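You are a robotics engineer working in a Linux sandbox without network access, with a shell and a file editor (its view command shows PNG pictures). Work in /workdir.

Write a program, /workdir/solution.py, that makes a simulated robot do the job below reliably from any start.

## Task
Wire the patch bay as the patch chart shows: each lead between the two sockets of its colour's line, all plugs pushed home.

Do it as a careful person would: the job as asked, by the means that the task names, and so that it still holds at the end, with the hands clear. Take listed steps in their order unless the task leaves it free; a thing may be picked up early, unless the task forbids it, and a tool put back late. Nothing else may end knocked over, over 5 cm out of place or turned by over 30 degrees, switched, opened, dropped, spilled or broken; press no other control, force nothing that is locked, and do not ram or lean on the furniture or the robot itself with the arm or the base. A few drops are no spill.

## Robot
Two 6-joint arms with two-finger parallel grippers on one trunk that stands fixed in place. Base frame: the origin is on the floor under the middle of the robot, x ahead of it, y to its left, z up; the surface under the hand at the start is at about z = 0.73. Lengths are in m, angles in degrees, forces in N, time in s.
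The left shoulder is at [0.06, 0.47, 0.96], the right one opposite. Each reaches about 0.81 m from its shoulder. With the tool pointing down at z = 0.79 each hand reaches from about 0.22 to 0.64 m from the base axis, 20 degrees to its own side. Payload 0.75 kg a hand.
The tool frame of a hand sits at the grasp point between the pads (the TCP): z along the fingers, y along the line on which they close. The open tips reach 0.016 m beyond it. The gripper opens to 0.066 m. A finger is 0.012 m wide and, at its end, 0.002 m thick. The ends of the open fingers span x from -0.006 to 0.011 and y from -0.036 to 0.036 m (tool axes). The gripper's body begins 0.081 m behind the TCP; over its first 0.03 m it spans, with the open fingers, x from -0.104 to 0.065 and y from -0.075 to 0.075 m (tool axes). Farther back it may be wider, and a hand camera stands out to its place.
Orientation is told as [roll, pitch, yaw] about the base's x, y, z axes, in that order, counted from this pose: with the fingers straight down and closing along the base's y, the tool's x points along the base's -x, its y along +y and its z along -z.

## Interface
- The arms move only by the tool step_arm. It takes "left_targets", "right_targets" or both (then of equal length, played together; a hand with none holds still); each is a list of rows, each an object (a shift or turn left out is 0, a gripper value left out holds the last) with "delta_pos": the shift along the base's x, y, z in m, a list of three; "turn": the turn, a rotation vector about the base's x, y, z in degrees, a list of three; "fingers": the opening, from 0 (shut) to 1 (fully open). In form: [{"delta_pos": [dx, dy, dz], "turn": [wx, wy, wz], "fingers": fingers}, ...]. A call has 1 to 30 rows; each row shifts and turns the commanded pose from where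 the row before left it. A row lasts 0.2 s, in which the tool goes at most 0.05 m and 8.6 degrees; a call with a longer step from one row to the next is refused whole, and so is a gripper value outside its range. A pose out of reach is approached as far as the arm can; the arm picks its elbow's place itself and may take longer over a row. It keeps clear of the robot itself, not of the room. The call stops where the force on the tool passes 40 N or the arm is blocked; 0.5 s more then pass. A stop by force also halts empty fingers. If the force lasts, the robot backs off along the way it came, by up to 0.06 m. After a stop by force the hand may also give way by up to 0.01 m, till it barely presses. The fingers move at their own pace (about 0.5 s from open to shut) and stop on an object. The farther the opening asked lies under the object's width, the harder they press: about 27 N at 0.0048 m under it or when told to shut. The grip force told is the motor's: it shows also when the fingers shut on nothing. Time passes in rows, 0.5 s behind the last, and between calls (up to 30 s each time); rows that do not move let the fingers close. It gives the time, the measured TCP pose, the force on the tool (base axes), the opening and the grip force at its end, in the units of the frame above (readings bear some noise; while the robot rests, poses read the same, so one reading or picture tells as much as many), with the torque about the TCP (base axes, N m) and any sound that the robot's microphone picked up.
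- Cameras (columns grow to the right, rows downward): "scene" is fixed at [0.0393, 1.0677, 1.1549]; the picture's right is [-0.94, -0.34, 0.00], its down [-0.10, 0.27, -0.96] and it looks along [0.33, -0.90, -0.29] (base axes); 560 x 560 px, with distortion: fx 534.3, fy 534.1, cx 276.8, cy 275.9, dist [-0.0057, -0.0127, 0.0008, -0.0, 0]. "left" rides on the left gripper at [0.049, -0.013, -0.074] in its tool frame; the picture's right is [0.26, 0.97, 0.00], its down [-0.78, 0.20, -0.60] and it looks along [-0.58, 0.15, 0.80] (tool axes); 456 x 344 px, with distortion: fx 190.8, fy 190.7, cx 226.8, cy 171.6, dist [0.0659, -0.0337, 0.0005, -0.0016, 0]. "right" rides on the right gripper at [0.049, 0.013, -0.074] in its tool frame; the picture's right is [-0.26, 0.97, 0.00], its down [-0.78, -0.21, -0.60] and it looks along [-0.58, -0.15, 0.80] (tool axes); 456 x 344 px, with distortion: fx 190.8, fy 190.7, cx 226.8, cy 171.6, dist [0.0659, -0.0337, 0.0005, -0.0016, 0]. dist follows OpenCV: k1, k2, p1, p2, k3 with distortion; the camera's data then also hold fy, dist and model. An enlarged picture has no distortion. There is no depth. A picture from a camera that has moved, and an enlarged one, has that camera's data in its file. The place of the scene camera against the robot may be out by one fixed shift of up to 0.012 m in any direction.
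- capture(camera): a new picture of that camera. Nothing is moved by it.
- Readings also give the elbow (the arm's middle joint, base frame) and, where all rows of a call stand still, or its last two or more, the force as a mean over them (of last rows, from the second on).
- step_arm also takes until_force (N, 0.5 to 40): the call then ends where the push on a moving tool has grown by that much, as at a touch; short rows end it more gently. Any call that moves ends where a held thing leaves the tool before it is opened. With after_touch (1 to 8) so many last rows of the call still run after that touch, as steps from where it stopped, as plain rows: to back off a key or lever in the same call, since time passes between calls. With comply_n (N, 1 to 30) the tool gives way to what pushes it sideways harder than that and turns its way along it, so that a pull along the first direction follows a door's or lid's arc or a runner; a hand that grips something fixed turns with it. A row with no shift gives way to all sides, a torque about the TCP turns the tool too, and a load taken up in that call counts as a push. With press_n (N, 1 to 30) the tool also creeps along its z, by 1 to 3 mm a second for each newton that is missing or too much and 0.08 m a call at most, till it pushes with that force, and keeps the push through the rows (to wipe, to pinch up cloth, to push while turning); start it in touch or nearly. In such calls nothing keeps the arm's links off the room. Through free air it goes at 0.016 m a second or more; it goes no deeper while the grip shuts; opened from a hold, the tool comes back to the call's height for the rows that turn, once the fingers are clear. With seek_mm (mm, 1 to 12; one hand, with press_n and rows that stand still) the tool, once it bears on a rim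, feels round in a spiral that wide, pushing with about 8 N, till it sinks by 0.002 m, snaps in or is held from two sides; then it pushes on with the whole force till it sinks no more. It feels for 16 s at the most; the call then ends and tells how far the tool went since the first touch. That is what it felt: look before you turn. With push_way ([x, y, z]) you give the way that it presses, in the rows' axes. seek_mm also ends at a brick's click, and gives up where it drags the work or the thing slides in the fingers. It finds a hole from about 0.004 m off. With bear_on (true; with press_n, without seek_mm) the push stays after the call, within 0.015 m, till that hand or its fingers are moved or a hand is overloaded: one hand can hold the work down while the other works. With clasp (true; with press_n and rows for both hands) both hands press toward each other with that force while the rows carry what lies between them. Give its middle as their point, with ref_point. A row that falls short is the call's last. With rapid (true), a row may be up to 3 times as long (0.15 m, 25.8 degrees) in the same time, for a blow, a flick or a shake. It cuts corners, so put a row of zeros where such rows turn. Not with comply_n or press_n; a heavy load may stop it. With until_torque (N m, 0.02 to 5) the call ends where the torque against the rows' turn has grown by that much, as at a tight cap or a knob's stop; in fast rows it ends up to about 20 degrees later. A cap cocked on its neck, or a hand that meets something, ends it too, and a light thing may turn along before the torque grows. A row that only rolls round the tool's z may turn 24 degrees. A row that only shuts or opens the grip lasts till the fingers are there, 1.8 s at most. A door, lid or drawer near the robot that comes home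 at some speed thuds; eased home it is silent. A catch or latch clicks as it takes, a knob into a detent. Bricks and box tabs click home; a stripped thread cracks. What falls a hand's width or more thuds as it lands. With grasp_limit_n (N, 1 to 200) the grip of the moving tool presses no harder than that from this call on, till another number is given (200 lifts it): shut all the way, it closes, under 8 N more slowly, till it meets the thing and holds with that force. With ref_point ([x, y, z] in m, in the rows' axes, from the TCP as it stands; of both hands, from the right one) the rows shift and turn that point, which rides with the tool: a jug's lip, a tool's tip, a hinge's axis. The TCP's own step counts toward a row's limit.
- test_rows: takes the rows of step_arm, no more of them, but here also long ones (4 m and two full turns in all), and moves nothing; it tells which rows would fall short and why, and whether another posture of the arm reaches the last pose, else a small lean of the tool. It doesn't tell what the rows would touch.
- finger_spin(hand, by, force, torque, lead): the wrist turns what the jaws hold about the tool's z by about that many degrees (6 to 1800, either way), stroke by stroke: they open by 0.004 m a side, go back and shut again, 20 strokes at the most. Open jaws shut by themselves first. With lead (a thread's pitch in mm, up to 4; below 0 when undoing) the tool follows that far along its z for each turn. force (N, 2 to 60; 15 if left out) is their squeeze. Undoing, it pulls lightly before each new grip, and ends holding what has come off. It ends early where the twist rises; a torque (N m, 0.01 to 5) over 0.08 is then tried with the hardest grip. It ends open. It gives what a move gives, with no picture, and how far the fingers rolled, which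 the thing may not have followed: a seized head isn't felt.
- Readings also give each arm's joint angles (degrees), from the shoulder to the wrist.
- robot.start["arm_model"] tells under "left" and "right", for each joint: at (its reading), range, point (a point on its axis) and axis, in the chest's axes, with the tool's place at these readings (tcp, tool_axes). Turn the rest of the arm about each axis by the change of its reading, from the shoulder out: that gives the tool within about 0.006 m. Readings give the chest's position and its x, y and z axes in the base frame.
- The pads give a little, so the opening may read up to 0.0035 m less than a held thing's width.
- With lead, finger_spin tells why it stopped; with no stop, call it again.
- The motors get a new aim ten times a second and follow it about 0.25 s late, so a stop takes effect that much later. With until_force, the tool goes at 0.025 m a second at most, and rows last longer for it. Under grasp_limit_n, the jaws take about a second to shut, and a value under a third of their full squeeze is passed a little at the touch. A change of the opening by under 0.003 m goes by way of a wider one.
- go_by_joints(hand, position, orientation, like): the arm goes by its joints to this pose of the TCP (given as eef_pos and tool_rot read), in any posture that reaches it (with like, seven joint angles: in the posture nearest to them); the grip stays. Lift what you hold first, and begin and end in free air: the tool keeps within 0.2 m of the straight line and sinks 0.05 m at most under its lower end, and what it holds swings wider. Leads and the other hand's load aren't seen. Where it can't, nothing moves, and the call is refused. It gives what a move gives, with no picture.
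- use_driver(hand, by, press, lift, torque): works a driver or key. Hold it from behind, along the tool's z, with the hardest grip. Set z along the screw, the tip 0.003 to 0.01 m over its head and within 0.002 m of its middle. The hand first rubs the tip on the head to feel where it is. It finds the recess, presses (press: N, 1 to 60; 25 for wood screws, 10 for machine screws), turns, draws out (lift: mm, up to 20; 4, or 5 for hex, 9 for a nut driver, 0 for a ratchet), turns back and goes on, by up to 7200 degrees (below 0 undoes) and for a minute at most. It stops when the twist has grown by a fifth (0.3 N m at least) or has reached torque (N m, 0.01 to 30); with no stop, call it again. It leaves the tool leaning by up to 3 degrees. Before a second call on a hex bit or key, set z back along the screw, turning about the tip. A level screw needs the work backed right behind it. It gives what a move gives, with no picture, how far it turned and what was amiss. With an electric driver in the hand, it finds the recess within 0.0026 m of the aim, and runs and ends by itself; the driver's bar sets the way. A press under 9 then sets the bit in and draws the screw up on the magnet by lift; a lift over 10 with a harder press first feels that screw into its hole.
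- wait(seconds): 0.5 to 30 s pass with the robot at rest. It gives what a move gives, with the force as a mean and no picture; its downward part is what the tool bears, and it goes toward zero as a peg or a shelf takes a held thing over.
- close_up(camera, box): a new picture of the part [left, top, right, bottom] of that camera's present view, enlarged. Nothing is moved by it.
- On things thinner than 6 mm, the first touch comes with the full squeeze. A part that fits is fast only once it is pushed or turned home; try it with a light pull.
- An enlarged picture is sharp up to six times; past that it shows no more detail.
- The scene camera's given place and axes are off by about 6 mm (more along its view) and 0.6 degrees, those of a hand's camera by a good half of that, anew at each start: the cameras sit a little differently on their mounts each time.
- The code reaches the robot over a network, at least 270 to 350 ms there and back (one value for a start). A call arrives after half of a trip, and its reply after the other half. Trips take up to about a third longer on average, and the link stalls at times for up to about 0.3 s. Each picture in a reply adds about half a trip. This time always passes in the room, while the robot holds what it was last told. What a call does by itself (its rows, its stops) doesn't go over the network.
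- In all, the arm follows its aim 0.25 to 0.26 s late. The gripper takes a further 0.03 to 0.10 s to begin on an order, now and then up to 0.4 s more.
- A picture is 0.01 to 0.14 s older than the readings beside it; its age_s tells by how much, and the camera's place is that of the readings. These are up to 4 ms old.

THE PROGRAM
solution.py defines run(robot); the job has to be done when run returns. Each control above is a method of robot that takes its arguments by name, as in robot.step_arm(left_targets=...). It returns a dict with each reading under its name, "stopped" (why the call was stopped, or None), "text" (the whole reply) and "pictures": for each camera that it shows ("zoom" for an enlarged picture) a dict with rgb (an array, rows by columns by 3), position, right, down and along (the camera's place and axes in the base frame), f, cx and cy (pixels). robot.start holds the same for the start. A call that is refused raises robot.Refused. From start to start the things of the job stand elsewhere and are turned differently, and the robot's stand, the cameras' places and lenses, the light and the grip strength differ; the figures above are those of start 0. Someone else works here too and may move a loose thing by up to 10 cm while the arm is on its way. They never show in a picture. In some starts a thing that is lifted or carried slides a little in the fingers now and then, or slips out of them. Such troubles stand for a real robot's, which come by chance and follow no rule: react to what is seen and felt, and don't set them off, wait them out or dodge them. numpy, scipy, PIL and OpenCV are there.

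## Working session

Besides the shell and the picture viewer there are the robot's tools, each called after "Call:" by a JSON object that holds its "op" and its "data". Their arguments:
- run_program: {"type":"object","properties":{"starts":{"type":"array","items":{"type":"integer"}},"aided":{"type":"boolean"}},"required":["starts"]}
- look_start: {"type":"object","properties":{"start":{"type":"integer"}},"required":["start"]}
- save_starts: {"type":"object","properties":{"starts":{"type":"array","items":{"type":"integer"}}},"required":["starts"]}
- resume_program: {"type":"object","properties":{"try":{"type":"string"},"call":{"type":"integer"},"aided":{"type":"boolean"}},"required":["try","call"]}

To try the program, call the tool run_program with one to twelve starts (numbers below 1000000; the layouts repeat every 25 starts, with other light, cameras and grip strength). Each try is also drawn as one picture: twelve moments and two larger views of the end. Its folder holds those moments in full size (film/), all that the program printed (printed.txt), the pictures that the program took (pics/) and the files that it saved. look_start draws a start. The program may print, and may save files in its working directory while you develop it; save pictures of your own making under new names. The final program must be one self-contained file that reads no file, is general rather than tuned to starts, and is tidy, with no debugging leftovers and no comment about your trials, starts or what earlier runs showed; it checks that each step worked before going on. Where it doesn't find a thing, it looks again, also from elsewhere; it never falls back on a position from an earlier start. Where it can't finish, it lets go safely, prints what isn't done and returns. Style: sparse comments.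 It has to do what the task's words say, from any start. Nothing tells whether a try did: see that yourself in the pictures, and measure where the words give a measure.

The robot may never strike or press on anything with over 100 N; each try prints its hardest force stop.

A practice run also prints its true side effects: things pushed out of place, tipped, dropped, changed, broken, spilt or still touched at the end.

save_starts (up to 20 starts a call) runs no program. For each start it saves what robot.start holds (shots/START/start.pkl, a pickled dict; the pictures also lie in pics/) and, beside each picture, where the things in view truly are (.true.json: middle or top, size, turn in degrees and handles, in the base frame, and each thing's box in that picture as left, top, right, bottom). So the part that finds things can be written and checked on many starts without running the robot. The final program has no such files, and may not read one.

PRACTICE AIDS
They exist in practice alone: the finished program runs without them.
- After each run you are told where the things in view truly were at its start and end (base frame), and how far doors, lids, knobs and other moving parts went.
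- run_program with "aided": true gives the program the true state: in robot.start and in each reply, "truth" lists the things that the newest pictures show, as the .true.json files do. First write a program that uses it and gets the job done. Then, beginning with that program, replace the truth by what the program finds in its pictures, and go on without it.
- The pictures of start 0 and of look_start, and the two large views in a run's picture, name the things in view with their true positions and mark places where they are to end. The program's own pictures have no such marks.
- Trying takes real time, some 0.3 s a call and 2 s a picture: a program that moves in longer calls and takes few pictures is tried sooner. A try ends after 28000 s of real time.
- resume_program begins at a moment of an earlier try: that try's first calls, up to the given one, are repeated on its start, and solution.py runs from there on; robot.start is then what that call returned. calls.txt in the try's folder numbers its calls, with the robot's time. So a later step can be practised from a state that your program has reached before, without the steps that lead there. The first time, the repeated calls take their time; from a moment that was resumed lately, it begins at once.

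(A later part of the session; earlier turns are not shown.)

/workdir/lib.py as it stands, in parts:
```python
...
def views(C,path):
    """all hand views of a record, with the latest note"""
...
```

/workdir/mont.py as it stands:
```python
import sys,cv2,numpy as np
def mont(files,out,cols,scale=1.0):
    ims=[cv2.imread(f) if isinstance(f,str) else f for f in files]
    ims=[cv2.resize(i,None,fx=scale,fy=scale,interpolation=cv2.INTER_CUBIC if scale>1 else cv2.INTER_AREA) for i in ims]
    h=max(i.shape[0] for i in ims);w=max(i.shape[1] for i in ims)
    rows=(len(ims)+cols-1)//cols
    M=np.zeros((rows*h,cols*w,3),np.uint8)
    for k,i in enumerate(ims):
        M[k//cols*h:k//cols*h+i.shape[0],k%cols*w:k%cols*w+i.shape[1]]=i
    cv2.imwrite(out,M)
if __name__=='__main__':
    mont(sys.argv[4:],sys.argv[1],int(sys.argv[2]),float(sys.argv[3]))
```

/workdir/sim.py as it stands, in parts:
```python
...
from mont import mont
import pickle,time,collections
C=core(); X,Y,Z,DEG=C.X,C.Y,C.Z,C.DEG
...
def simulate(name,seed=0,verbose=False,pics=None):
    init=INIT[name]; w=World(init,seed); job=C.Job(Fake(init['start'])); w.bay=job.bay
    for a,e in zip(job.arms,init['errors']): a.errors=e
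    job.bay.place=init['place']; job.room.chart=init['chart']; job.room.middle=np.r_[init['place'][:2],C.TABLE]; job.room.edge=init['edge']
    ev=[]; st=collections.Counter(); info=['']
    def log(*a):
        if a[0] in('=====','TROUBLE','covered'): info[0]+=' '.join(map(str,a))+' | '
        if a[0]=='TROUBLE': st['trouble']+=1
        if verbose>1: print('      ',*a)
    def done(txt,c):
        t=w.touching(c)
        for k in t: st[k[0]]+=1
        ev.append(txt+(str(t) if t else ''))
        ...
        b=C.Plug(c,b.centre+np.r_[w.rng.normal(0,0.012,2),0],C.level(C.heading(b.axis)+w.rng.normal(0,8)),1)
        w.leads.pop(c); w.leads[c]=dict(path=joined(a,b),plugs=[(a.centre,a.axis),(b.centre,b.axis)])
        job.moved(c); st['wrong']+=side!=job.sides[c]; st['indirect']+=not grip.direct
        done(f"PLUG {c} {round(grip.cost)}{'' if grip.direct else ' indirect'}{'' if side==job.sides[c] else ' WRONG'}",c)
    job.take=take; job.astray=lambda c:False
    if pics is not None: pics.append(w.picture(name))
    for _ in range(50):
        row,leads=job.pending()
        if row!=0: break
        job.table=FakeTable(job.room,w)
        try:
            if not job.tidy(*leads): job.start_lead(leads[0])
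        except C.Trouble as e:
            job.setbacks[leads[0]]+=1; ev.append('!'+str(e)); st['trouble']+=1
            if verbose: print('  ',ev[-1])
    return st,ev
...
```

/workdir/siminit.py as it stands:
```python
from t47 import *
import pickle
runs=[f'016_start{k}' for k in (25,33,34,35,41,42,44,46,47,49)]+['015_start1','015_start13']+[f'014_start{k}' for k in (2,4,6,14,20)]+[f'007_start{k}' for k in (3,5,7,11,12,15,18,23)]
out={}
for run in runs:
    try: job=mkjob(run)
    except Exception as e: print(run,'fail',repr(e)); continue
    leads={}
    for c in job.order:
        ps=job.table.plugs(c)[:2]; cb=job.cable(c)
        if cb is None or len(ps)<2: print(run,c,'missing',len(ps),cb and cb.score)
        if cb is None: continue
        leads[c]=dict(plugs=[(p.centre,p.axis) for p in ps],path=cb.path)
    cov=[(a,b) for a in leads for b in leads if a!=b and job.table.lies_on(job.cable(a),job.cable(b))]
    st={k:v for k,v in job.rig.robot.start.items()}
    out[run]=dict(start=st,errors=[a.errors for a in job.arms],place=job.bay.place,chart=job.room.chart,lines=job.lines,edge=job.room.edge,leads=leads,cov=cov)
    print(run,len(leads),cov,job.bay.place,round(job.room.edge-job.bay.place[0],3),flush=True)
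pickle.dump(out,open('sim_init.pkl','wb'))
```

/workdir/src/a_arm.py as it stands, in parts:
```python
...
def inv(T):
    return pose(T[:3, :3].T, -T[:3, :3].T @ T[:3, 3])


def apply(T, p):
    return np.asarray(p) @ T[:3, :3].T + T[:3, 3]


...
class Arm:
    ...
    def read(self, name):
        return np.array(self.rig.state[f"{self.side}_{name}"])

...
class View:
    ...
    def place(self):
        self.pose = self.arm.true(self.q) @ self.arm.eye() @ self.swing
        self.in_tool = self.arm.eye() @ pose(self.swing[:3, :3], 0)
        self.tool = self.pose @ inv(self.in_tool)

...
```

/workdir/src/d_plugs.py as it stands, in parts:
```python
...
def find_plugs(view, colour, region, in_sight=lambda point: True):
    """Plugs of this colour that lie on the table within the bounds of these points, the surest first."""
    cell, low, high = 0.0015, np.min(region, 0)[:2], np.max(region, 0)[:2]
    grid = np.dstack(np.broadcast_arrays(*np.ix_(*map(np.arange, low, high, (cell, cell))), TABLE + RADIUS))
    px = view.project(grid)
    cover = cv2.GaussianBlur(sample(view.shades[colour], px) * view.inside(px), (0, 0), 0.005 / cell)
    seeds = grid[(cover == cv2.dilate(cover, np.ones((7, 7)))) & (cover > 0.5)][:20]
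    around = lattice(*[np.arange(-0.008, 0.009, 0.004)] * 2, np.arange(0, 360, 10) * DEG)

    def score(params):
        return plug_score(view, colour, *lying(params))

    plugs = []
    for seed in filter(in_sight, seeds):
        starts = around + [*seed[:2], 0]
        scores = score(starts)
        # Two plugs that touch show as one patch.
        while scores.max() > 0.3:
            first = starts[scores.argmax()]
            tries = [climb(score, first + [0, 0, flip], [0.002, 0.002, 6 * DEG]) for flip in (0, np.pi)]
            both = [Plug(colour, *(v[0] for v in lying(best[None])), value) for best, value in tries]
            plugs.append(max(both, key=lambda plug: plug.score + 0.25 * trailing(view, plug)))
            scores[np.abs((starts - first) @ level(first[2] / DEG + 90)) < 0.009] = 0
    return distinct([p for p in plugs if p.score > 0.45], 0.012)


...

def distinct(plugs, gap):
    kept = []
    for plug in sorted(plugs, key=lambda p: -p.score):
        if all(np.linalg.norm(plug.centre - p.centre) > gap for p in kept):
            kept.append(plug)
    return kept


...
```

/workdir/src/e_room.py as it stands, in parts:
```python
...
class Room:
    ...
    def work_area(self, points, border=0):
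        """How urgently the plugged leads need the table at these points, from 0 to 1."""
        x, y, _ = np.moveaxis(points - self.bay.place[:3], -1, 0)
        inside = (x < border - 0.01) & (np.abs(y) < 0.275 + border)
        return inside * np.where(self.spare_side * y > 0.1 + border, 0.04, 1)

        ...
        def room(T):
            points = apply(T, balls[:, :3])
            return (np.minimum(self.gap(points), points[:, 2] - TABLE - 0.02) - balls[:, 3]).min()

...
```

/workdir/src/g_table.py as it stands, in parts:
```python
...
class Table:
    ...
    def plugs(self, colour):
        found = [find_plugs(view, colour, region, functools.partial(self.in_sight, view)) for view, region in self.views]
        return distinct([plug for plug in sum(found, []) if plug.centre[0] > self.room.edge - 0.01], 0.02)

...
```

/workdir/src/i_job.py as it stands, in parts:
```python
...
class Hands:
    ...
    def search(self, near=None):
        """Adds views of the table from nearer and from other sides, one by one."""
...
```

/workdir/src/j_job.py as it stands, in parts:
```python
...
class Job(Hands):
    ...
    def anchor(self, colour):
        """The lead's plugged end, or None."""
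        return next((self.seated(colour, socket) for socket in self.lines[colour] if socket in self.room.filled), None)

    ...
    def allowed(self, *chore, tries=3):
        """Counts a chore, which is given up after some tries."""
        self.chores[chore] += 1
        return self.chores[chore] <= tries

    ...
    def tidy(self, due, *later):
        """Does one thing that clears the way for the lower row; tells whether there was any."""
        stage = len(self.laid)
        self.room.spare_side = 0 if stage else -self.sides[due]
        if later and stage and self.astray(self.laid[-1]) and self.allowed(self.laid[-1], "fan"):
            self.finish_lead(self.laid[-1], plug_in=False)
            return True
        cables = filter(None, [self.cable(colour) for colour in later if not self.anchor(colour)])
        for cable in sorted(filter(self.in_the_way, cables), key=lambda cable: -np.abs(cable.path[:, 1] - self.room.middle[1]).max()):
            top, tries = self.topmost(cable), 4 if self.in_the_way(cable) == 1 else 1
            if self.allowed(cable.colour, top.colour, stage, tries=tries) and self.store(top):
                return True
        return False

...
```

View /workdir/v/a.png

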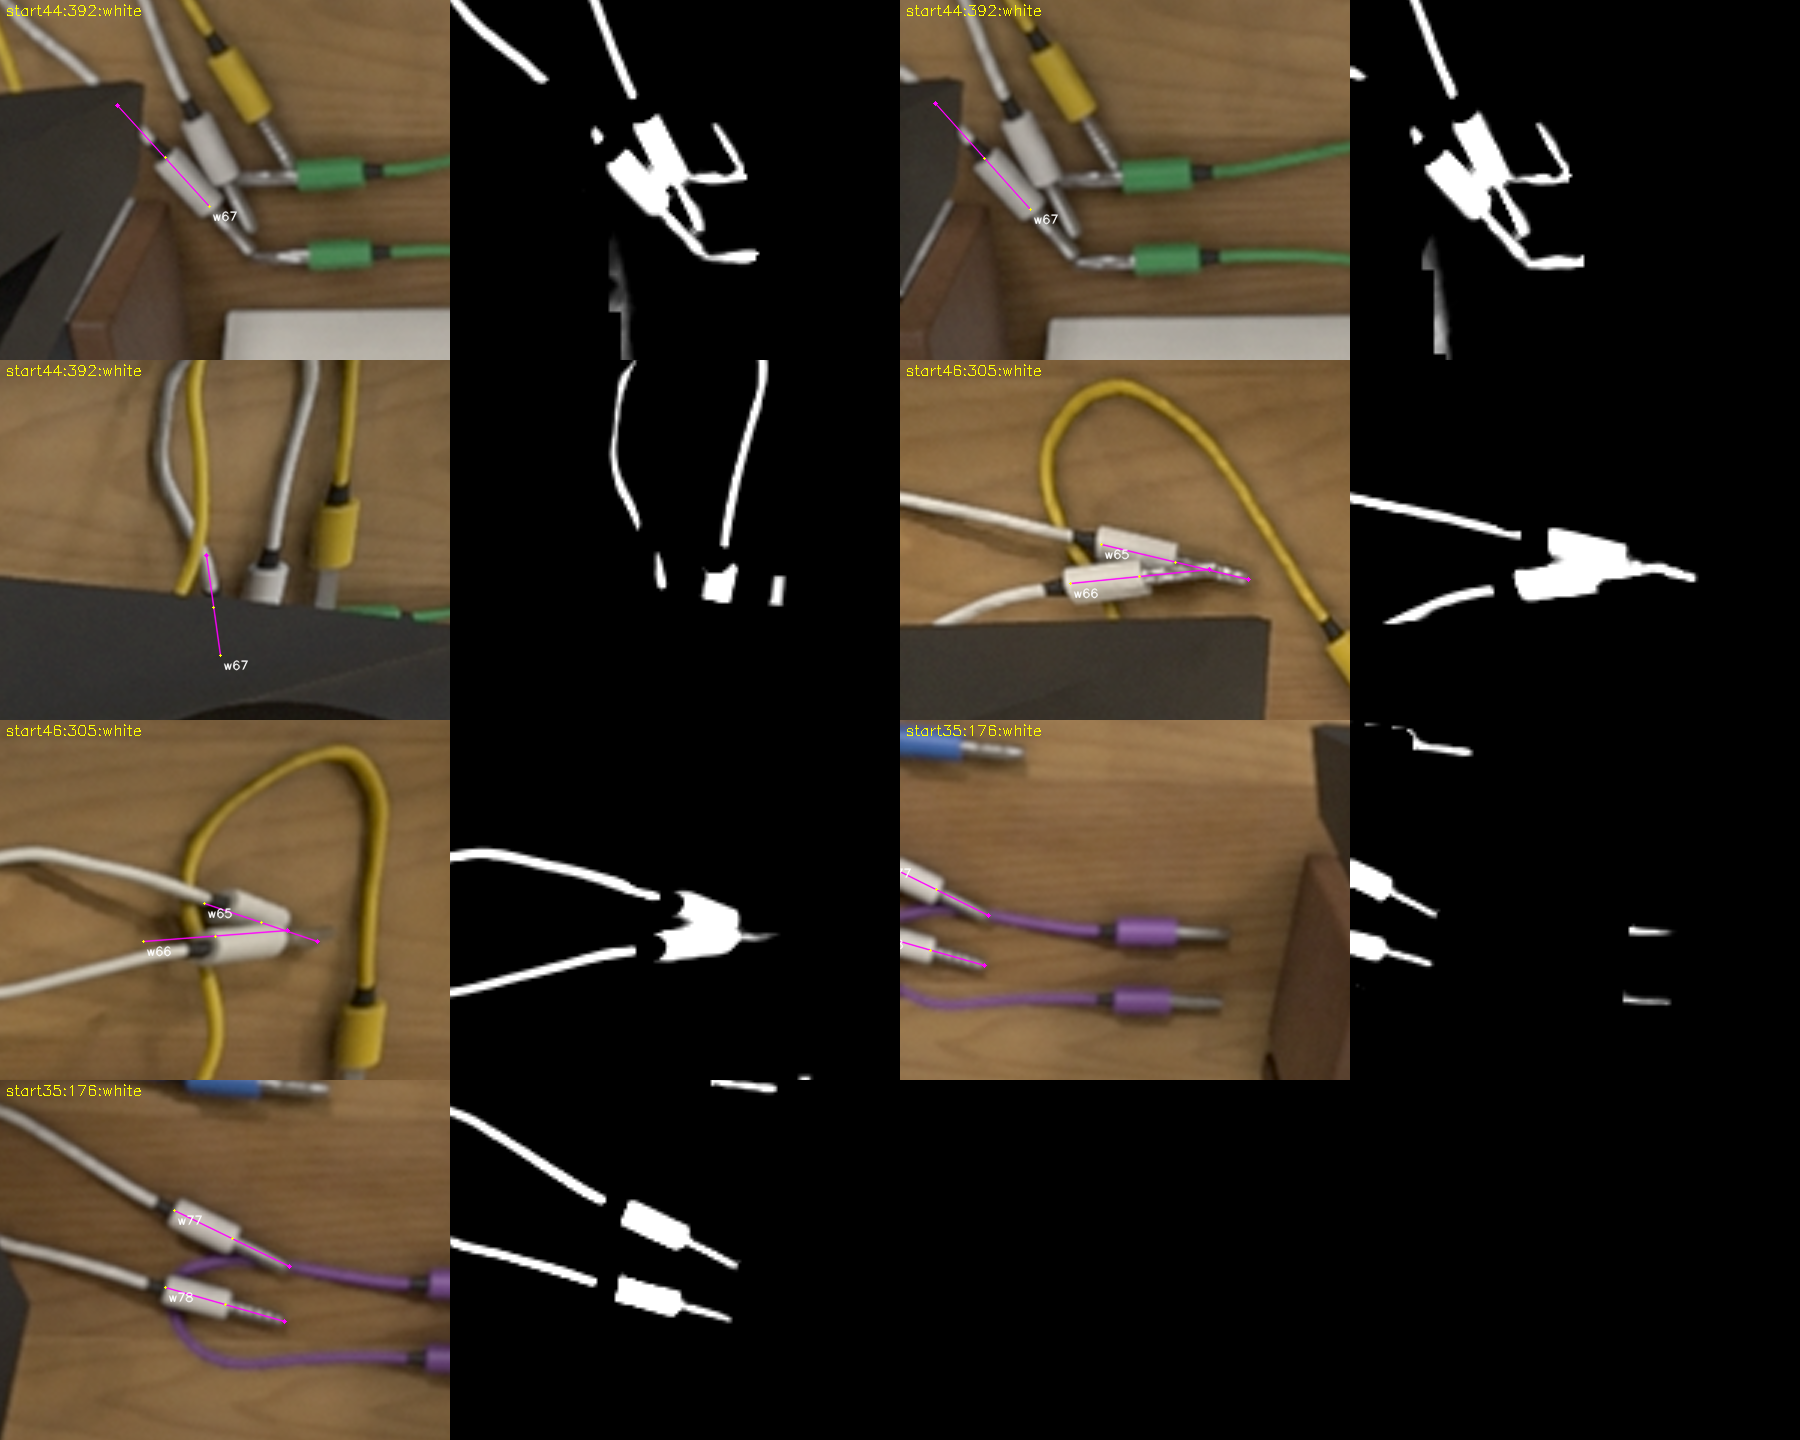

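```bash
cd /workdir && python3 - <<'EOF'
def sub(f,a,b,n=1):
    s=open(f).read(); assert s.count(a)>=1,(f,a); open(f,'w').write(s.replace(a,b,n))
sub('src/d_plugs.py','''    return distinct([p for p in plugs if p.score > 0.45], 0.012)
''','''    return [plug for plug in plugs if plug.score > 0.45]
''')
sub('src/d_plugs.py','''def distinct(plugs, gap):
    kept = []
    for plug in sorted(plugs, key=lambda p: -p.score):
        if all(np.linalg.norm(plug.centre - p.centre) > gap for p in kept):
            kept.append(plug)
    return kept
''','''def distinct(sightings):
    """Each plug once, the surest first, from the plugs found in each of several views."""
    kept = {}
    for plug, k in sorted(((p, k) for k, plugs in enumerate(sightings) for p in plugs), key=lambda s: -s[0].score):
        if all(np.linalg.norm(plug.centre - p.centre) > (0.012 if kept[p] == k else 0.02) for p in kept):
            kept[plug] = k
    return list(kept)
''')
sub('src/d_plugs.py','''within the bounds of these points, the surest first."""''','''within the bounds of these points."""''')
sub('src/g_table.py','''        return distinct([plug for plug in sum(found, []) if plug.centre[0] > self.room.edge - 0.01], 0.02)''','''        return [plug for plug in distinct(found) if plug.centre[0] > self.room.edge - 0.01]''')
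sub('src/e_room.py','''        x, y, _ = np.moveaxis(points - self.bay.place[:3], -1, 0)
        inside = (x < border - 0.01) & (np.abs(y) < 0.275 + border)''','''        x, y, _ = np.moveaxis(apply(inv(self.bay.pose), points), -1, 0)
        inside = (x < border + 0.005) & (np.abs(y) < 0.275 + border)''')
sub('src/j_job.py','''        cables = filter(None, [self.cable(colour) for colour in later if not self.anchor(colour)])
        for cable in sorted(filter(self.in_the_way, cables), key''','''        waiting = [colour for colour in later if not self.anchor(colour)]
        if not all(map(self.cable, waiting)) and self.allowed("search", stage, tries=2):
            any(all(map(self.cable, waiting)) for _ in self.search())
        cables = filter(None, map(self.cable, waiting))
        for cable in sorted(filter(self.in_the_way, cables), key''')
s=open('siminit.py').read().replace("+[f'007_start{k}' for k in (3,5,7,11,12,15,18,23)]","")
open('siminit.py','w').write(s)
EOF
grep -n "distinct" src/*.py; time python3 siminit.py | cut -c1-150
```

```text
src/b_grid.py:6:    """Centres of the most distinct dark, round spots."""
src/d_plugs.py:146:def distinct(sightings):
src/d_plugs.py:186:    """How far along the normals the picture's edges lie, and how distinct they are."""
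src/g_table.py:68:        return [plug for plug in distinct(found) if plug.centre[0] > self.room.edge - 0.01]
016_start25 red missing 1 0.9611752628786988
016_start25 7 [('red', 'green')] [0.454 0.067 0.786 0.003] -0.248
016_start33 7 [('green', 'red')] [ 0.451 -0.039  0.786  0.026] -0.246
016_start34 7 [] [ 0.484 -0.048  0.786 -0.008] -0.226
016_start35 7 [] [ 0.439  0.009  0.786 -0.006] -0.241
016_start41 7 [('red', 'white')] [ 0.446 -0.036  0.786  0.003] -0.248
016_start42 7 [('red', 'green')] [0.457 0.021 0.786 0.006] -0.251
016_start44 blue missing 1 0.9572121212121207
016_start44 7 [] [ 0.427 -0.043  0.786 -0.053] -0.224
016_start46 7 [] [ 0.452 -0.037  0.786 -0.002] -0.25
016_start47 7 [('yellow', 'blue'), ('blue', 'yellow'), ('blue', 'purple'), ('purple', 'blue')] [ 0.484 -0.094  0.786 -0.087] -0.224
016_start49 7 [] [ 0.484  0.009  0.787 -0.08 ] -0.228
015_start1 7 [('orange', 'red'), ('blue', 'yellow'), ('red', 'orange')] [ 0.486 -0.002  0.786  0.047] -0.237
015_start13 7 [('orange', 'red')] [0.488 0.005 0.786 0.045] -0.235
014_start2 7 [('orange', 'white')] [ 0.492 -0.093  0.786  0.015] -0.242
014_start4 7 [] [ 0.494  0.065  0.786 -0.031] -0.238
014_start6 7 [] [0.483 0.001 0.786 0.01 ] -0.23
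014_start14 7 [] [ 0.424  0.062  0.786 -0.064] -0.233
014_start20 7 [('red', 'green')] [ 0.475  0.013  0.786 -0.059] -0.226
real	4m14.827s
user	4m9.198s
sys	0m3.766s
```

```bash
cd /workdir && cat > simall.sh <<'EOF'
export OMP_NUM_THREADS=1 OPENBLAS_NUM_THREADS=1
python3 sim.py 25 33 34 35 41 42 44 46 47 > /tmp/a.txt 2>&1 &
python3 sim.py 49 1 13 2 4 6 14 20 > /tmp/b.txt 2>&1; wait
cat /tmp/a.txt /tmp/b.txt | sed "s/'//g; s/PLUG/>/g"
EOF
time bash simall.sh
```

```text
Traceback (most recent call last):
  File "/workdir/sim.py", line 130, in <module>
    t=time.time(); st,ev=simulate(n,verbose=len(names)<=2,pics=pics); tot+=st
                         ~~~~~~~~^^^^^^^^^^^^^^^^^^^^^^^^^^^^^^^^^^^
  File "/workdir/sim.py", line 119, in simulate
    job.table=FakeTable(job.room,w)
              ~~~~~~~~~^^^^^^^^^^^^
  File "/workdir/sim.py", line 67, in __init__
    super().__init__(room,[(FakeView(w),C.lattice((-0.26,0.17),(-0.58,0.58),[0])+room.middle)]); s.w=w; s.P={}
    ~~~~~~~~~~~~~~~~^^^^^^^^^^^^^^^^^^^^^^^^^^^^^^^^^^^^^^^^^^^^^^^^^^^^^^^^^^^^^^^^^^^^^^^^^^^
  File "/workdir/src/g_table.py", line 63, in __init__
    view.shades["white"] *= room.table_mask(view)
                            ~~~~~~~~~~~~~~~^^^^^^
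  File "/workdir/src/e_room.py", line 60, in table_mask
    h, w = view.rgb.shape[:2]
           ^^^^^^^^
AttributeError: FakeView object has no attribute rgb
Traceback (most recent call last):
  File "/workdir/sim.py", line 130, in <module>
    t=time.time(); st,ev=simulate(n,verbose=len(names)<=2,pics=pics); tot+=st
                         ~~~~~~~~^^^^^^^^^^^^^^^^^^^^^^^^^^^^^^^^^^^
  File "/workdir/sim.py", line 119, in simulate
    job.table=FakeTable(job.room,w)
              ~~~~~~~~~^^^^^^^^^^^^
  File "/workdir/sim.py", line 67, in __init__
    super().__init__(room,[(FakeView(w),C.lattice((-0.26,0.17),(-0.58,0.58),[0])+room.middle)]); s.w=w; s.P={}
    ~~~~~~~~~~~~~~~~^^^^^^^^^^^^^^^^^^^^^^^^^^^^^^^^^^^^^^^^^^^^^^^^^^^^^^^^^^^^^^^^^^^^^^^^^^^
  File "/workdir/src/g_table.py", line 63, in __init__
    view.shades["white"] *= room.table_mask(view)
                            ~~~~~~~~~~~~~~~^^^^^^
  File "/workdir/src/e_room.py", line 60, in table_mask
    h, w = view.rgb.shape[:2]
           ^^^^^^^^
AttributeError: FakeView object has no attribute rgb
real	0m1.382s
user	0m2.078s
sys	0m0.366s
```

```bash
cd /workdir && sed -i 's/^    ev=\[\]; st=collections.Counter()/    job.room.table_mask=lambda v:1\n&/' sim.py && time bash simall.sh
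```

```text
Still running in the background as job /tmp/bash_jobs.1000/1174a853d271 (pid 10540).
```

```bash
cd /workdir && for r in runs/016_*; do echo -n "${r#runs/}: "; grep -h "\] lifted" $r/log.txt | awk '{printf "%s ", $(NF-1)*1000}'; echo; done; grep -n -B12 -A22 "lifted.*0.0126" runs/016_start44/log.txt | cut -c1-170 | head -70
```

```text
016_start25: 12.1 12.1 12.2 12 12.4 12.2 12.3 12.4 12.4 12.2 12 12.3 12.1 12 
016_start33: 12.1 12.1 12.2 12.5 12.2 12.1 12.3 12.2 12.1 12 12.2 12.1 12 11.9 12 
016_start34: 12.2 12.1 12.4 12.3 12 12.4 12.1 12 12.3 12.5 12.3 12.4 12.2 12.5 12.1 
016_start35: 12.3 12.1 12.2 12 12.1 12.1 12.2 12.4 12.3 12.3 12.4 12.4 12 12.3 12.2 12.2 
016_start41: 12.2 12.1 12.1 11.8 11.8 11.8 12.4 12.3 12.1 12.2 12 12.1 12 12.2 12.2 12.4 
016_start42: 12.2 12.4 12.3 12 12.2 12.3 12.2 12.1 12.2 12.1 12.7 12.3 12.7 12.3 12 
016_start44: 12 12.5 12.3 12.3 12.2 12.2 12 12.4 12.6 11.8 12.3 12.2 12.1 12.1 12.2 11.9 12.4 
016_start46: 12.1 12.2 11.9 12.2 11.8 12.1 12.2 7.2 2.9 12 12.4 12.2 12.2 12.3 12.1 11.9 12.1 12.3 12 11.9 12.5 11.9 12.2 12.2 12.3 12 12.5 12.6 12.9 
016_start47: 12.1 12.4 12.2 12.2 12 12.2 12.3 12.1 12.3 12.2 12 12.2 12.6 12.2 12.2 12.2 12.4 
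016_start49: 12 12 12.1 11.8 12.4 12 12 12.1 12.2 12.2 12.3 12.1 12 11.8 
340-[626 t=1275.8] unloaded [29.234 -0.818  0.321]
341-[626 t=1275.8] let go 0.0124 32.7
342-[630 t=1279.7] follow [11 10 12] [-1.394 -0.349  0.   ] 0.07999506403525421
343-[631 t=1279.7] seated green [-13.5   0.5] 0.94 0.87
344-[636 t=1283.8] plugs green [(array([-0.094,  0.109]), 35, 0.88)]
345-[636 t=1283.8] ===== green 10 left 16 22 0
346-[638 t=1289.6] hover [-0.25  0.75  0.  ] -1.0 0.94
347-[640 t=1291.5] hover [0.25 1.25 0.  ] -1.5 0.8
348-[640 t=1291.5] triangulated [ 0. -1.  0.] -2.5 0.88
349-[640 t=1291.5] finger room 0.21 -0.003 0.028 covered
350-[642 t=1295.5] down [-0.052 -0.28  -0.504] 0.48697882964221506
351-[643 t=1296.8] shut 0.4877628992620009 0.0126
352:[645 t=1298.8] lifted 0.81 [ 0.209  0.488 12.677] 24.1 0.0126 True
353-[645 t=1298.8] way (0, 0)
354-[648 t=1304.4] held 0.67 [-0.61   0.592 13.629] 21.8 0.0126
355-[648 t=1304.4] hole [-1.2  4.7] 0.5
356-[649 t=1308.0] near [-27.895 -24.024  -0.688]
357-[650 t=1310.2] near [7.093 2.927 1.277]
358-[651 t=1315.1] poke [23.684 17.719 -0.559]
359-[652 t=1316.5] confirm [24.034 16.939 -1.32 ]
360-[654 t=1318.6] held 0.69 [ 0.559  0.477 12.56 ] 21.7 0.0125
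361-[654 t=1318.6] hole [-5.75  -4.625] 0.23
362-[656 t=1321.7] held 0.82 [-0.34   0.689 13.722] 21.2 0.0125
363-[656 t=1321.7] hole [2.925 4.275] 0.32
364-[656 t=1321.7] drive Traceback (most recent call last):
365-  File "solution.py", line 1342, in run
366-    raise Trouble("the socket was not seen")
367-<run_path>.Trouble: the socket was not seen
368-
369-[658 t=1326.8]    step_arm stopped in row 4 (left hand): the force on the tool passed its limit at 40 N (the readings are from after the stop); the commanded pose is 
370-[659 t=1326.8] follow [13] [ 17.589 -17.794   0.   ] 1.4411689959549874
371-[659 t=1326.8] TROUBLE <run_path>.Trouble: the socket was not seen
372-[659 t=1326.8] set down 24 [-0.12   0.14  -0.049] 30
373-[661 t=1332.4] let go 0.0125 33.4
374-[670 t=1340.7] plugs green [(array([-0.141,  0.158]), 74, 0.75)]
```

```bash
cd /workdir && cat t56.py | head -20; python3 t56.py 016_start44 638 656 4
```

```text
# pictures of a run between calls:  run lo hi [cols]
from lib import *
from mont import mont
run,lo,hi=sys.argv[1],int(sys.argv[2]),int(sys.argv[3]); n=0; ims=[]; tag=''
skip=sys.argv[5].split(',') if len(sys.argv)>5 else ['over']
for name,args,r in load(f'runs/{run}/rec.pkl')[1:]:
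    if name=='note': tag=args; continue
    n+=1
    if lo<=n<=hi and name in('capture','close_up') and tag not in skip:
        im=(255*(list(r['pictures'].values())[0]['rgb'][:,:,::-1]/255.)**0.75).astype('u1').copy()
        cv2.putText(im,f'{n} {tag}',(5,18),0,0.6,(0,255,255),2); ims.append(im)
mont(ims,'v/a.png',int(sys.argv[4]) if len(sys.argv)>4 else 4,0.85)
```

View /workdir/v/a.png

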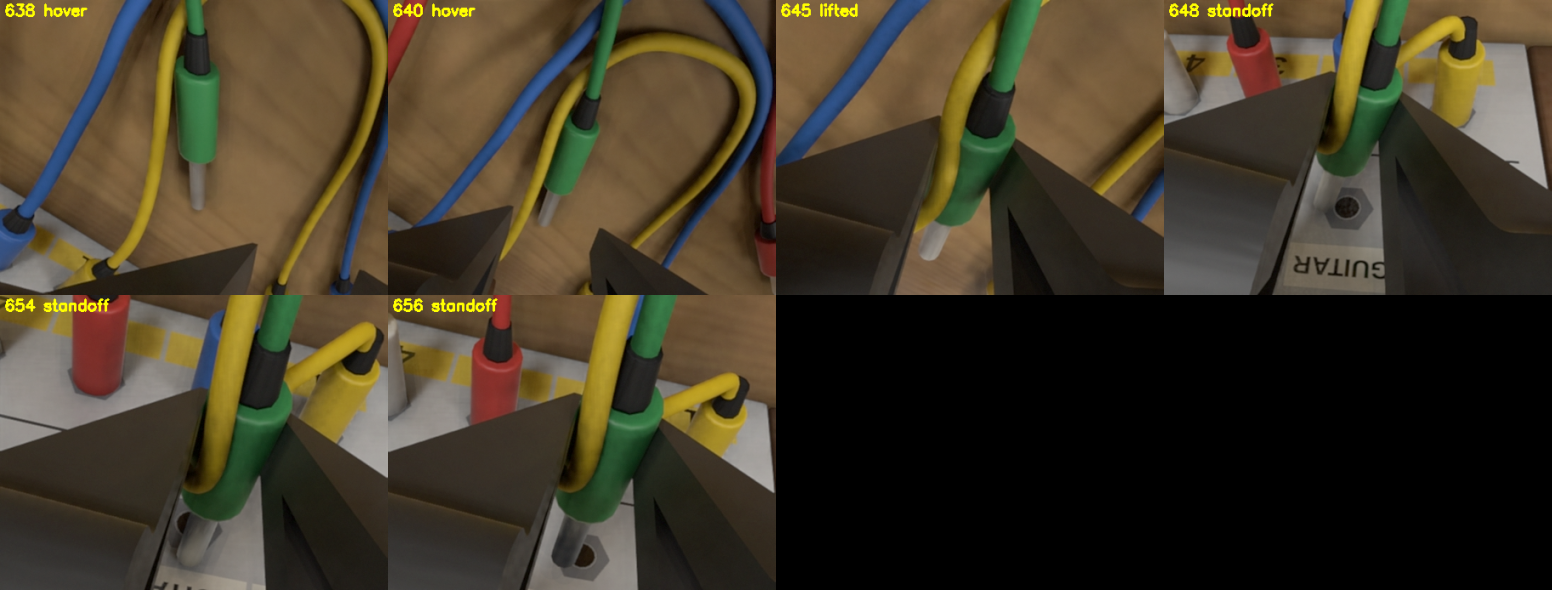

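```bash
cd /workdir && cat /tmp/a.txt /tmp/b.txt | sed "s/'//g; s/PLUG/>/g"; grep -h "\] near" runs/016_*/log.txt runs/015_*/log.txt | sed 's/.*near \[//; s/\]//' | awk '{d=sqrt(($1+3.5)^2+$2^2+$3^2); if (d>4) print d, $0; n++} END {print n}' | sort -n | tail -12
```

```text
016_start25 110 {lift: 6, drag: 4, P: 1, c: 7, p: 3} lift red; drag green; drag yellow; drag blue; lift white; drag white[P:yellow]; lift orange; > orange 0; lift white; lift yellow; > yellow 0; lift blue; > blue 0[c:yellow]; > purple 9[p:orange]; > red 0[c:yellow, c:blue]; > white 14[p:orange, c:purple]; > green 0[p:yellow, c:blue, c:red, c:white]
016_start33 53 {lift: 5, drag: 4, p: 5, c: 6} lift green; drag yellow; drag red; drag blue; lift white[p:blue]; lift orange; > orange 0; drag red; lift yellow; > yellow 0; lift blue; > blue 1[c:yellow]; > purple 0[c:orange]; > red 1[p:yellow, p:blue]; > white 0[p:orange, c:purple]; > green 9[p:yellow, c:blue, c:red, c:white]
016_start34 74 {drag: 6, lift: 4, c: 8, p: 4, P: 1} drag purple; drag green; drag red; drag blue; drag yellow; drag white; lift orange; > orange 5; lift yellow; > yellow 5; lift blue; > blue 5[c:yellow]; > purple 0[c:orange]; > red 4[c:yellow, p:blue]; lift white[p:yellow, p:blue, c:red]; > white 6[p:orange, c:purple]; > green 14[P:yellow, c:blue, c:red, c:white]
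016_start35 59 {drag: 5, lift: 4, P: 1, c: 7, p: 3} drag blue; drag green; drag red; drag yellow; lift white; drag white[P:blue]; lift orange; > orange 0; lift yellow; > yellow 0; lift blue; > blue 0[c:yellow]; > purple 7[c:orange]; > red 5[c:yellow, p:blue]; > white 4[p:orange, c:purple]; > green 2[p:yellow, c:blue, c:red, c:white]
016_start41 60 {drag: 5, lift: 4, c: 8, trouble: 1, p: 3} drag yellow; drag green; drag blue; drag red; lift white; drag white[c:yellow]; lift orange; > orange 0; lift yellow; > yellow 0; lift blue; > blue 0[c:yellow]; > purple 0[c:orange]; > red 7[c:yellow, p:blue]; > white 10[p:orange, c:purple]; > green 9[p:yellow, c:blue, c:red, c:white]
016_start42 100 {drag: 4, lift: 5, c: 9, p: 5, trail: 2} drag red; drag blue; drag yellow; drag green; lift white[c:purple, p:blue]; lift orange; > orange 0; trail green; lift yellow[p:orange]; > yellow 0; lift white[c:purple]; lift blue; > blue 0[c:yellow]; trail white; > purple 0[p:orange]; > red 0[c:yellow, c:blue]; > white 13[p:orange, c:purple]; > green 3[p:yellow, c:blue, c:red, c:white]
016_start44 105 {drag: 5, lift: 6, trail: 1, c: 8, trouble: 1, p: 3} drag purple; drag green; drag yellow; lift red; trail blue; lift white; drag white; lift orange; > orange 0; lift white; drag white[c:yellow]; lift yellow; > yellow 1; lift blue; > blue 0[c:yellow]; > purple 0[c:orange]; > red 0[c:yellow, c:blue]; > white 16[p:orange, c:purple]; > green 7[p:yellow, c:blue, p:red, c:white]
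016_start46 34 {drag: 5, lift: 4, P: 1, c: 7, p: 3} drag yellow; drag green; drag red; drag blue; lift white[P:orange]; drag white; lift orange; > orange 0; lift yellow; > yellow 0; lift blue; > blue 0[c:yellow]; > purple 14[c:orange]; > red 4[c:yellow, p:blue]; > white 0[p:orange, c:purple]; > green 9[p:yellow, c:blue, c:red, c:white]
016_start49 54 {drag: 4, trail: 1, lift: 3, c: 8, p: 2} drag green; drag yellow; drag red; drag blue; trail white; lift orange; > orange 5; lift yellow; > yellow 0; lift blue; > blue 0[c:yellow]; > purple 8[c:orange]; > red 0[c:yellow, c:blue]; > white 9[p:orange, c:purple]; > green 4[p:yellow, c:blue, c:red, c:white]
015_start1 170 {lift: 9, trail: 1, drag: 4, c: 8, P: 3, p: 4} lift green; trail red; drag purple; lift blue; drag yellow; lift white; drag white[c:green]; lift white[P:orange]; drag white[c:purple, P:blue]; lift orange; > orange 2; lift yellow; > yellow 0; lift white[c:purple, P:blue]; lift blue; > blue 6[c:yellow]; lift white; > purple 0[p:orange]; > red 0[c:yellow]; > white 5[p:orange, c:purple]; > green 11[p:yellow, p:blue, c:red, c:white]
015_start13 76 {drag: 5, lift: 5, trouble: 2, P: 1, c: 8, p: 2} drag green; drag yellow; drag blue; lift red; drag white; lift orange; > orange 6; lift white; drag white[P:yellow]; lift yellow; > yellow 0; lift blue; > blue 0[c:yellow]; > purple 9[c:orange]; > red 0[c:yellow, c:blue]; > white 8[p:orange, c:purple]; > green 7[p:yellow, c:blue, c:red, c:white]
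014_start2 70 {drag: 5, trail: 2, lift: 4, c: 10, p: 3} drag green; drag yellow; drag red; drag blue; trail white; lift orange; > orange 6; lift yellow; > yellow 7; lift blue; > blue 11[c:yellow]; > purple 9[c:orange]; > red 13[c:yellow, c:blue]; > white 0[p:orange, c:purple]; drag green; trail green; lift green[p:yellow, c:blue, c:red]; > green 13[p:yellow, c:blue, c:red, c:white]
014_start4 73 {drag: 5, lift: 5, P: 2, p: 5, c: 8} drag yellow; drag red; drag green; drag blue; lift white; drag white[P:blue]; lift orange; > orange 4; lift yellow[p:orange]; > yellow 2; lift blue[p:orange]; > blue 7[c:yellow]; > purple 37[c:orange]; > red 0[c:yellow, p:blue]; lift white[p:orange, c:purple]; > white 6[p:orange, c:purple]; > green 0[P:yellow, c:blue, c:red, c:white]
014_start6 53 {drag: 5, lift: 6, p: 7, P: 1, c: 5} drag yellow; drag green; drag blue; lift red; drag white[p:orange, p:red]; lift orange; > orange 5; lift white; drag white[P:yellow]; lift white; lift yellow; > yellow 4; lift blue; > blue 0[p:yellow]; > purple 21[p:orange]; > red 0[c:yellow, c:blue]; > white 14[p:orange, c:purple]; > green 7[p:yellow, p:blue, c:red, c:white]
014_start14 37 {drag: 5, lift: 5, P: 1, p: 5, c: 7} drag yellow; drag green; drag red; drag blue; lift white; drag white[P:yellow]; lift orange; > orange 0; lift white; lift yellow[p:orange]; > yellow 3; lift blue[p:orange]; > blue 5[c:yellow]; > purple 26[p:orange]; > red 0[c:yellow, c:blue]; > white 12[p:orange, c:purple]; > green 0[p:yellow, c:blue, c:red, c:white]
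014_start20 49 {drag: 3, lift: 5, p: 4, trail: 1, trouble: 1, c: 7} drag red; drag yellow; drag blue; lift green; lift white[p:blue]; lift orange; > orange 1; trail green; lift yellow; > yellow 0; lift blue; > blue 0[c:yellow]; > purple 12[c:orange]; > red 1[c:yellow, p:blue]; > white 8[p:orange, c:purple]; > green 4[p:yellow, c:blue, c:red, c:white]
{drag: 36, trail: 5, lift: 42, c: 61, p: 32, P: 8, trouble: 3}
4.73154 -3.182  2.285  4.131
4.80706 -7.401  1.08  -2.593
5.10696 -0.774 -1.888  3.884
5.3206 -1.111 -3.747  2.926
5.40443 -1.001 -3.798  2.922
5.55513 -1.886 -0.443  5.297
5.60593 -3.917 -1.733  5.315
6.80353 -4.161 -2.925  6.107
7.02589 -2.914 -1.927  6.731
11.0639 7.093 2.927 1.277
34.2453 -27.895 -24.024  -0.688
231
```

```bash
cd /workdir && sleep 20; sed -i 's/^        if row!=0: break/        if row!=0 or len(job.laid)>=int(os.environ.get("UPTO",9)): break/; s/^import pickle,time,collections/import pickle,time,collections,os/; s/len(names)<=2/len(names)<=4/g' sim.py; UPTO=1 python3 sim.py 35 14 4 | cut -c1-170
```

```text
   drag blue     ===== blue drag to right 0 0 0 23 0 [ 0.15 -0.51] 88 | 
   drag green     ===== green drag to left 0 180 0 55 0 [0.15 0.53] -66 | 
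   drag red     ===== red drag to left 0 0 0 44 0 [0.055 0.55 ] -68 | 
   drag yellow     ===== yellow drag to right 0 0 0 4 0 [ 0.065 -0.49 ] 89 | 
   lift white     ===== white lift to left 13 0 -15 35 0 [ 0.05 -0.01] 45 | 
   drag white['P:blue']     ===== white drag to right 37 0 15 85 0 [ 0.28 -0.49] 114 | 
   lift orange     ===== orange lift to left 0 0 0 35 0 [ 0.05 -0.09] 45 | 
   PLUG orange 0     
016_start35 41 {'drag': 5, 'lift': 2, 'P': 1} 
   drag yellow     ===== yellow drag to right 0 180 0 6 0 [ 0.065 -0.49 ] 92 | 
   drag red     ===== red drag to left 0 0 0 21 0 [0.065 0.55 ] -74 | 
   drag green     ===== green drag to left 5 0 15 29 0 [0.22 0.55] -85 | 
   drag blue     ===== blue drag to right 0 180 0 21 0 [ 0.15 -0.51] 89 | 
   lift white     ===== white lift to left 0 0 0 35 0 [ 0.04 -0.09] 45 | 
   drag white['P:blue']     ===== white drag to right 5 0 15 120 15 [ 0.26 -0.49] 115 | 
   lift orange     ===== orange lift to left 0 0 0 35 0 [ 0.04 -0.11] 45 | 
   PLUG orange 4     
014_start4 37 {'drag': 5, 'lift': 2, 'P': 1} 
   drag yellow     ===== yellow drag to right 5 180 -15 5 0 [ 0.065 -0.53 ] 88 | 
   drag green     ===== green drag to left 8 0 0 50 0 [0.215 0.55 ] -83 | 
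   drag red     ===== red drag to left 0 0 0 38 0 [0.145 0.51 ] -85 | 
   drag blue     ===== blue drag to right 0 0 0 25 0 [ 0.15 -0.51] 86 | 
   lift white     ===== white lift to left 0 0 0 35 0 [ 0.05 -0.13] 45 | 
   drag white['P:yellow']     ===== white drag to right 5 0 -15 117 15 [ 0.065 -0.49 ] 88 | 
   lift orange     ===== orange lift to left 0 180 0 35 0 [ 0.05 -0.13] 45 | 
   PLUG orange 0     
014_start14 29 {'drag': 5, 'lift': 2, 'P': 1} 
{'drag': 15, 'lift': 6, 'P': 3}
```

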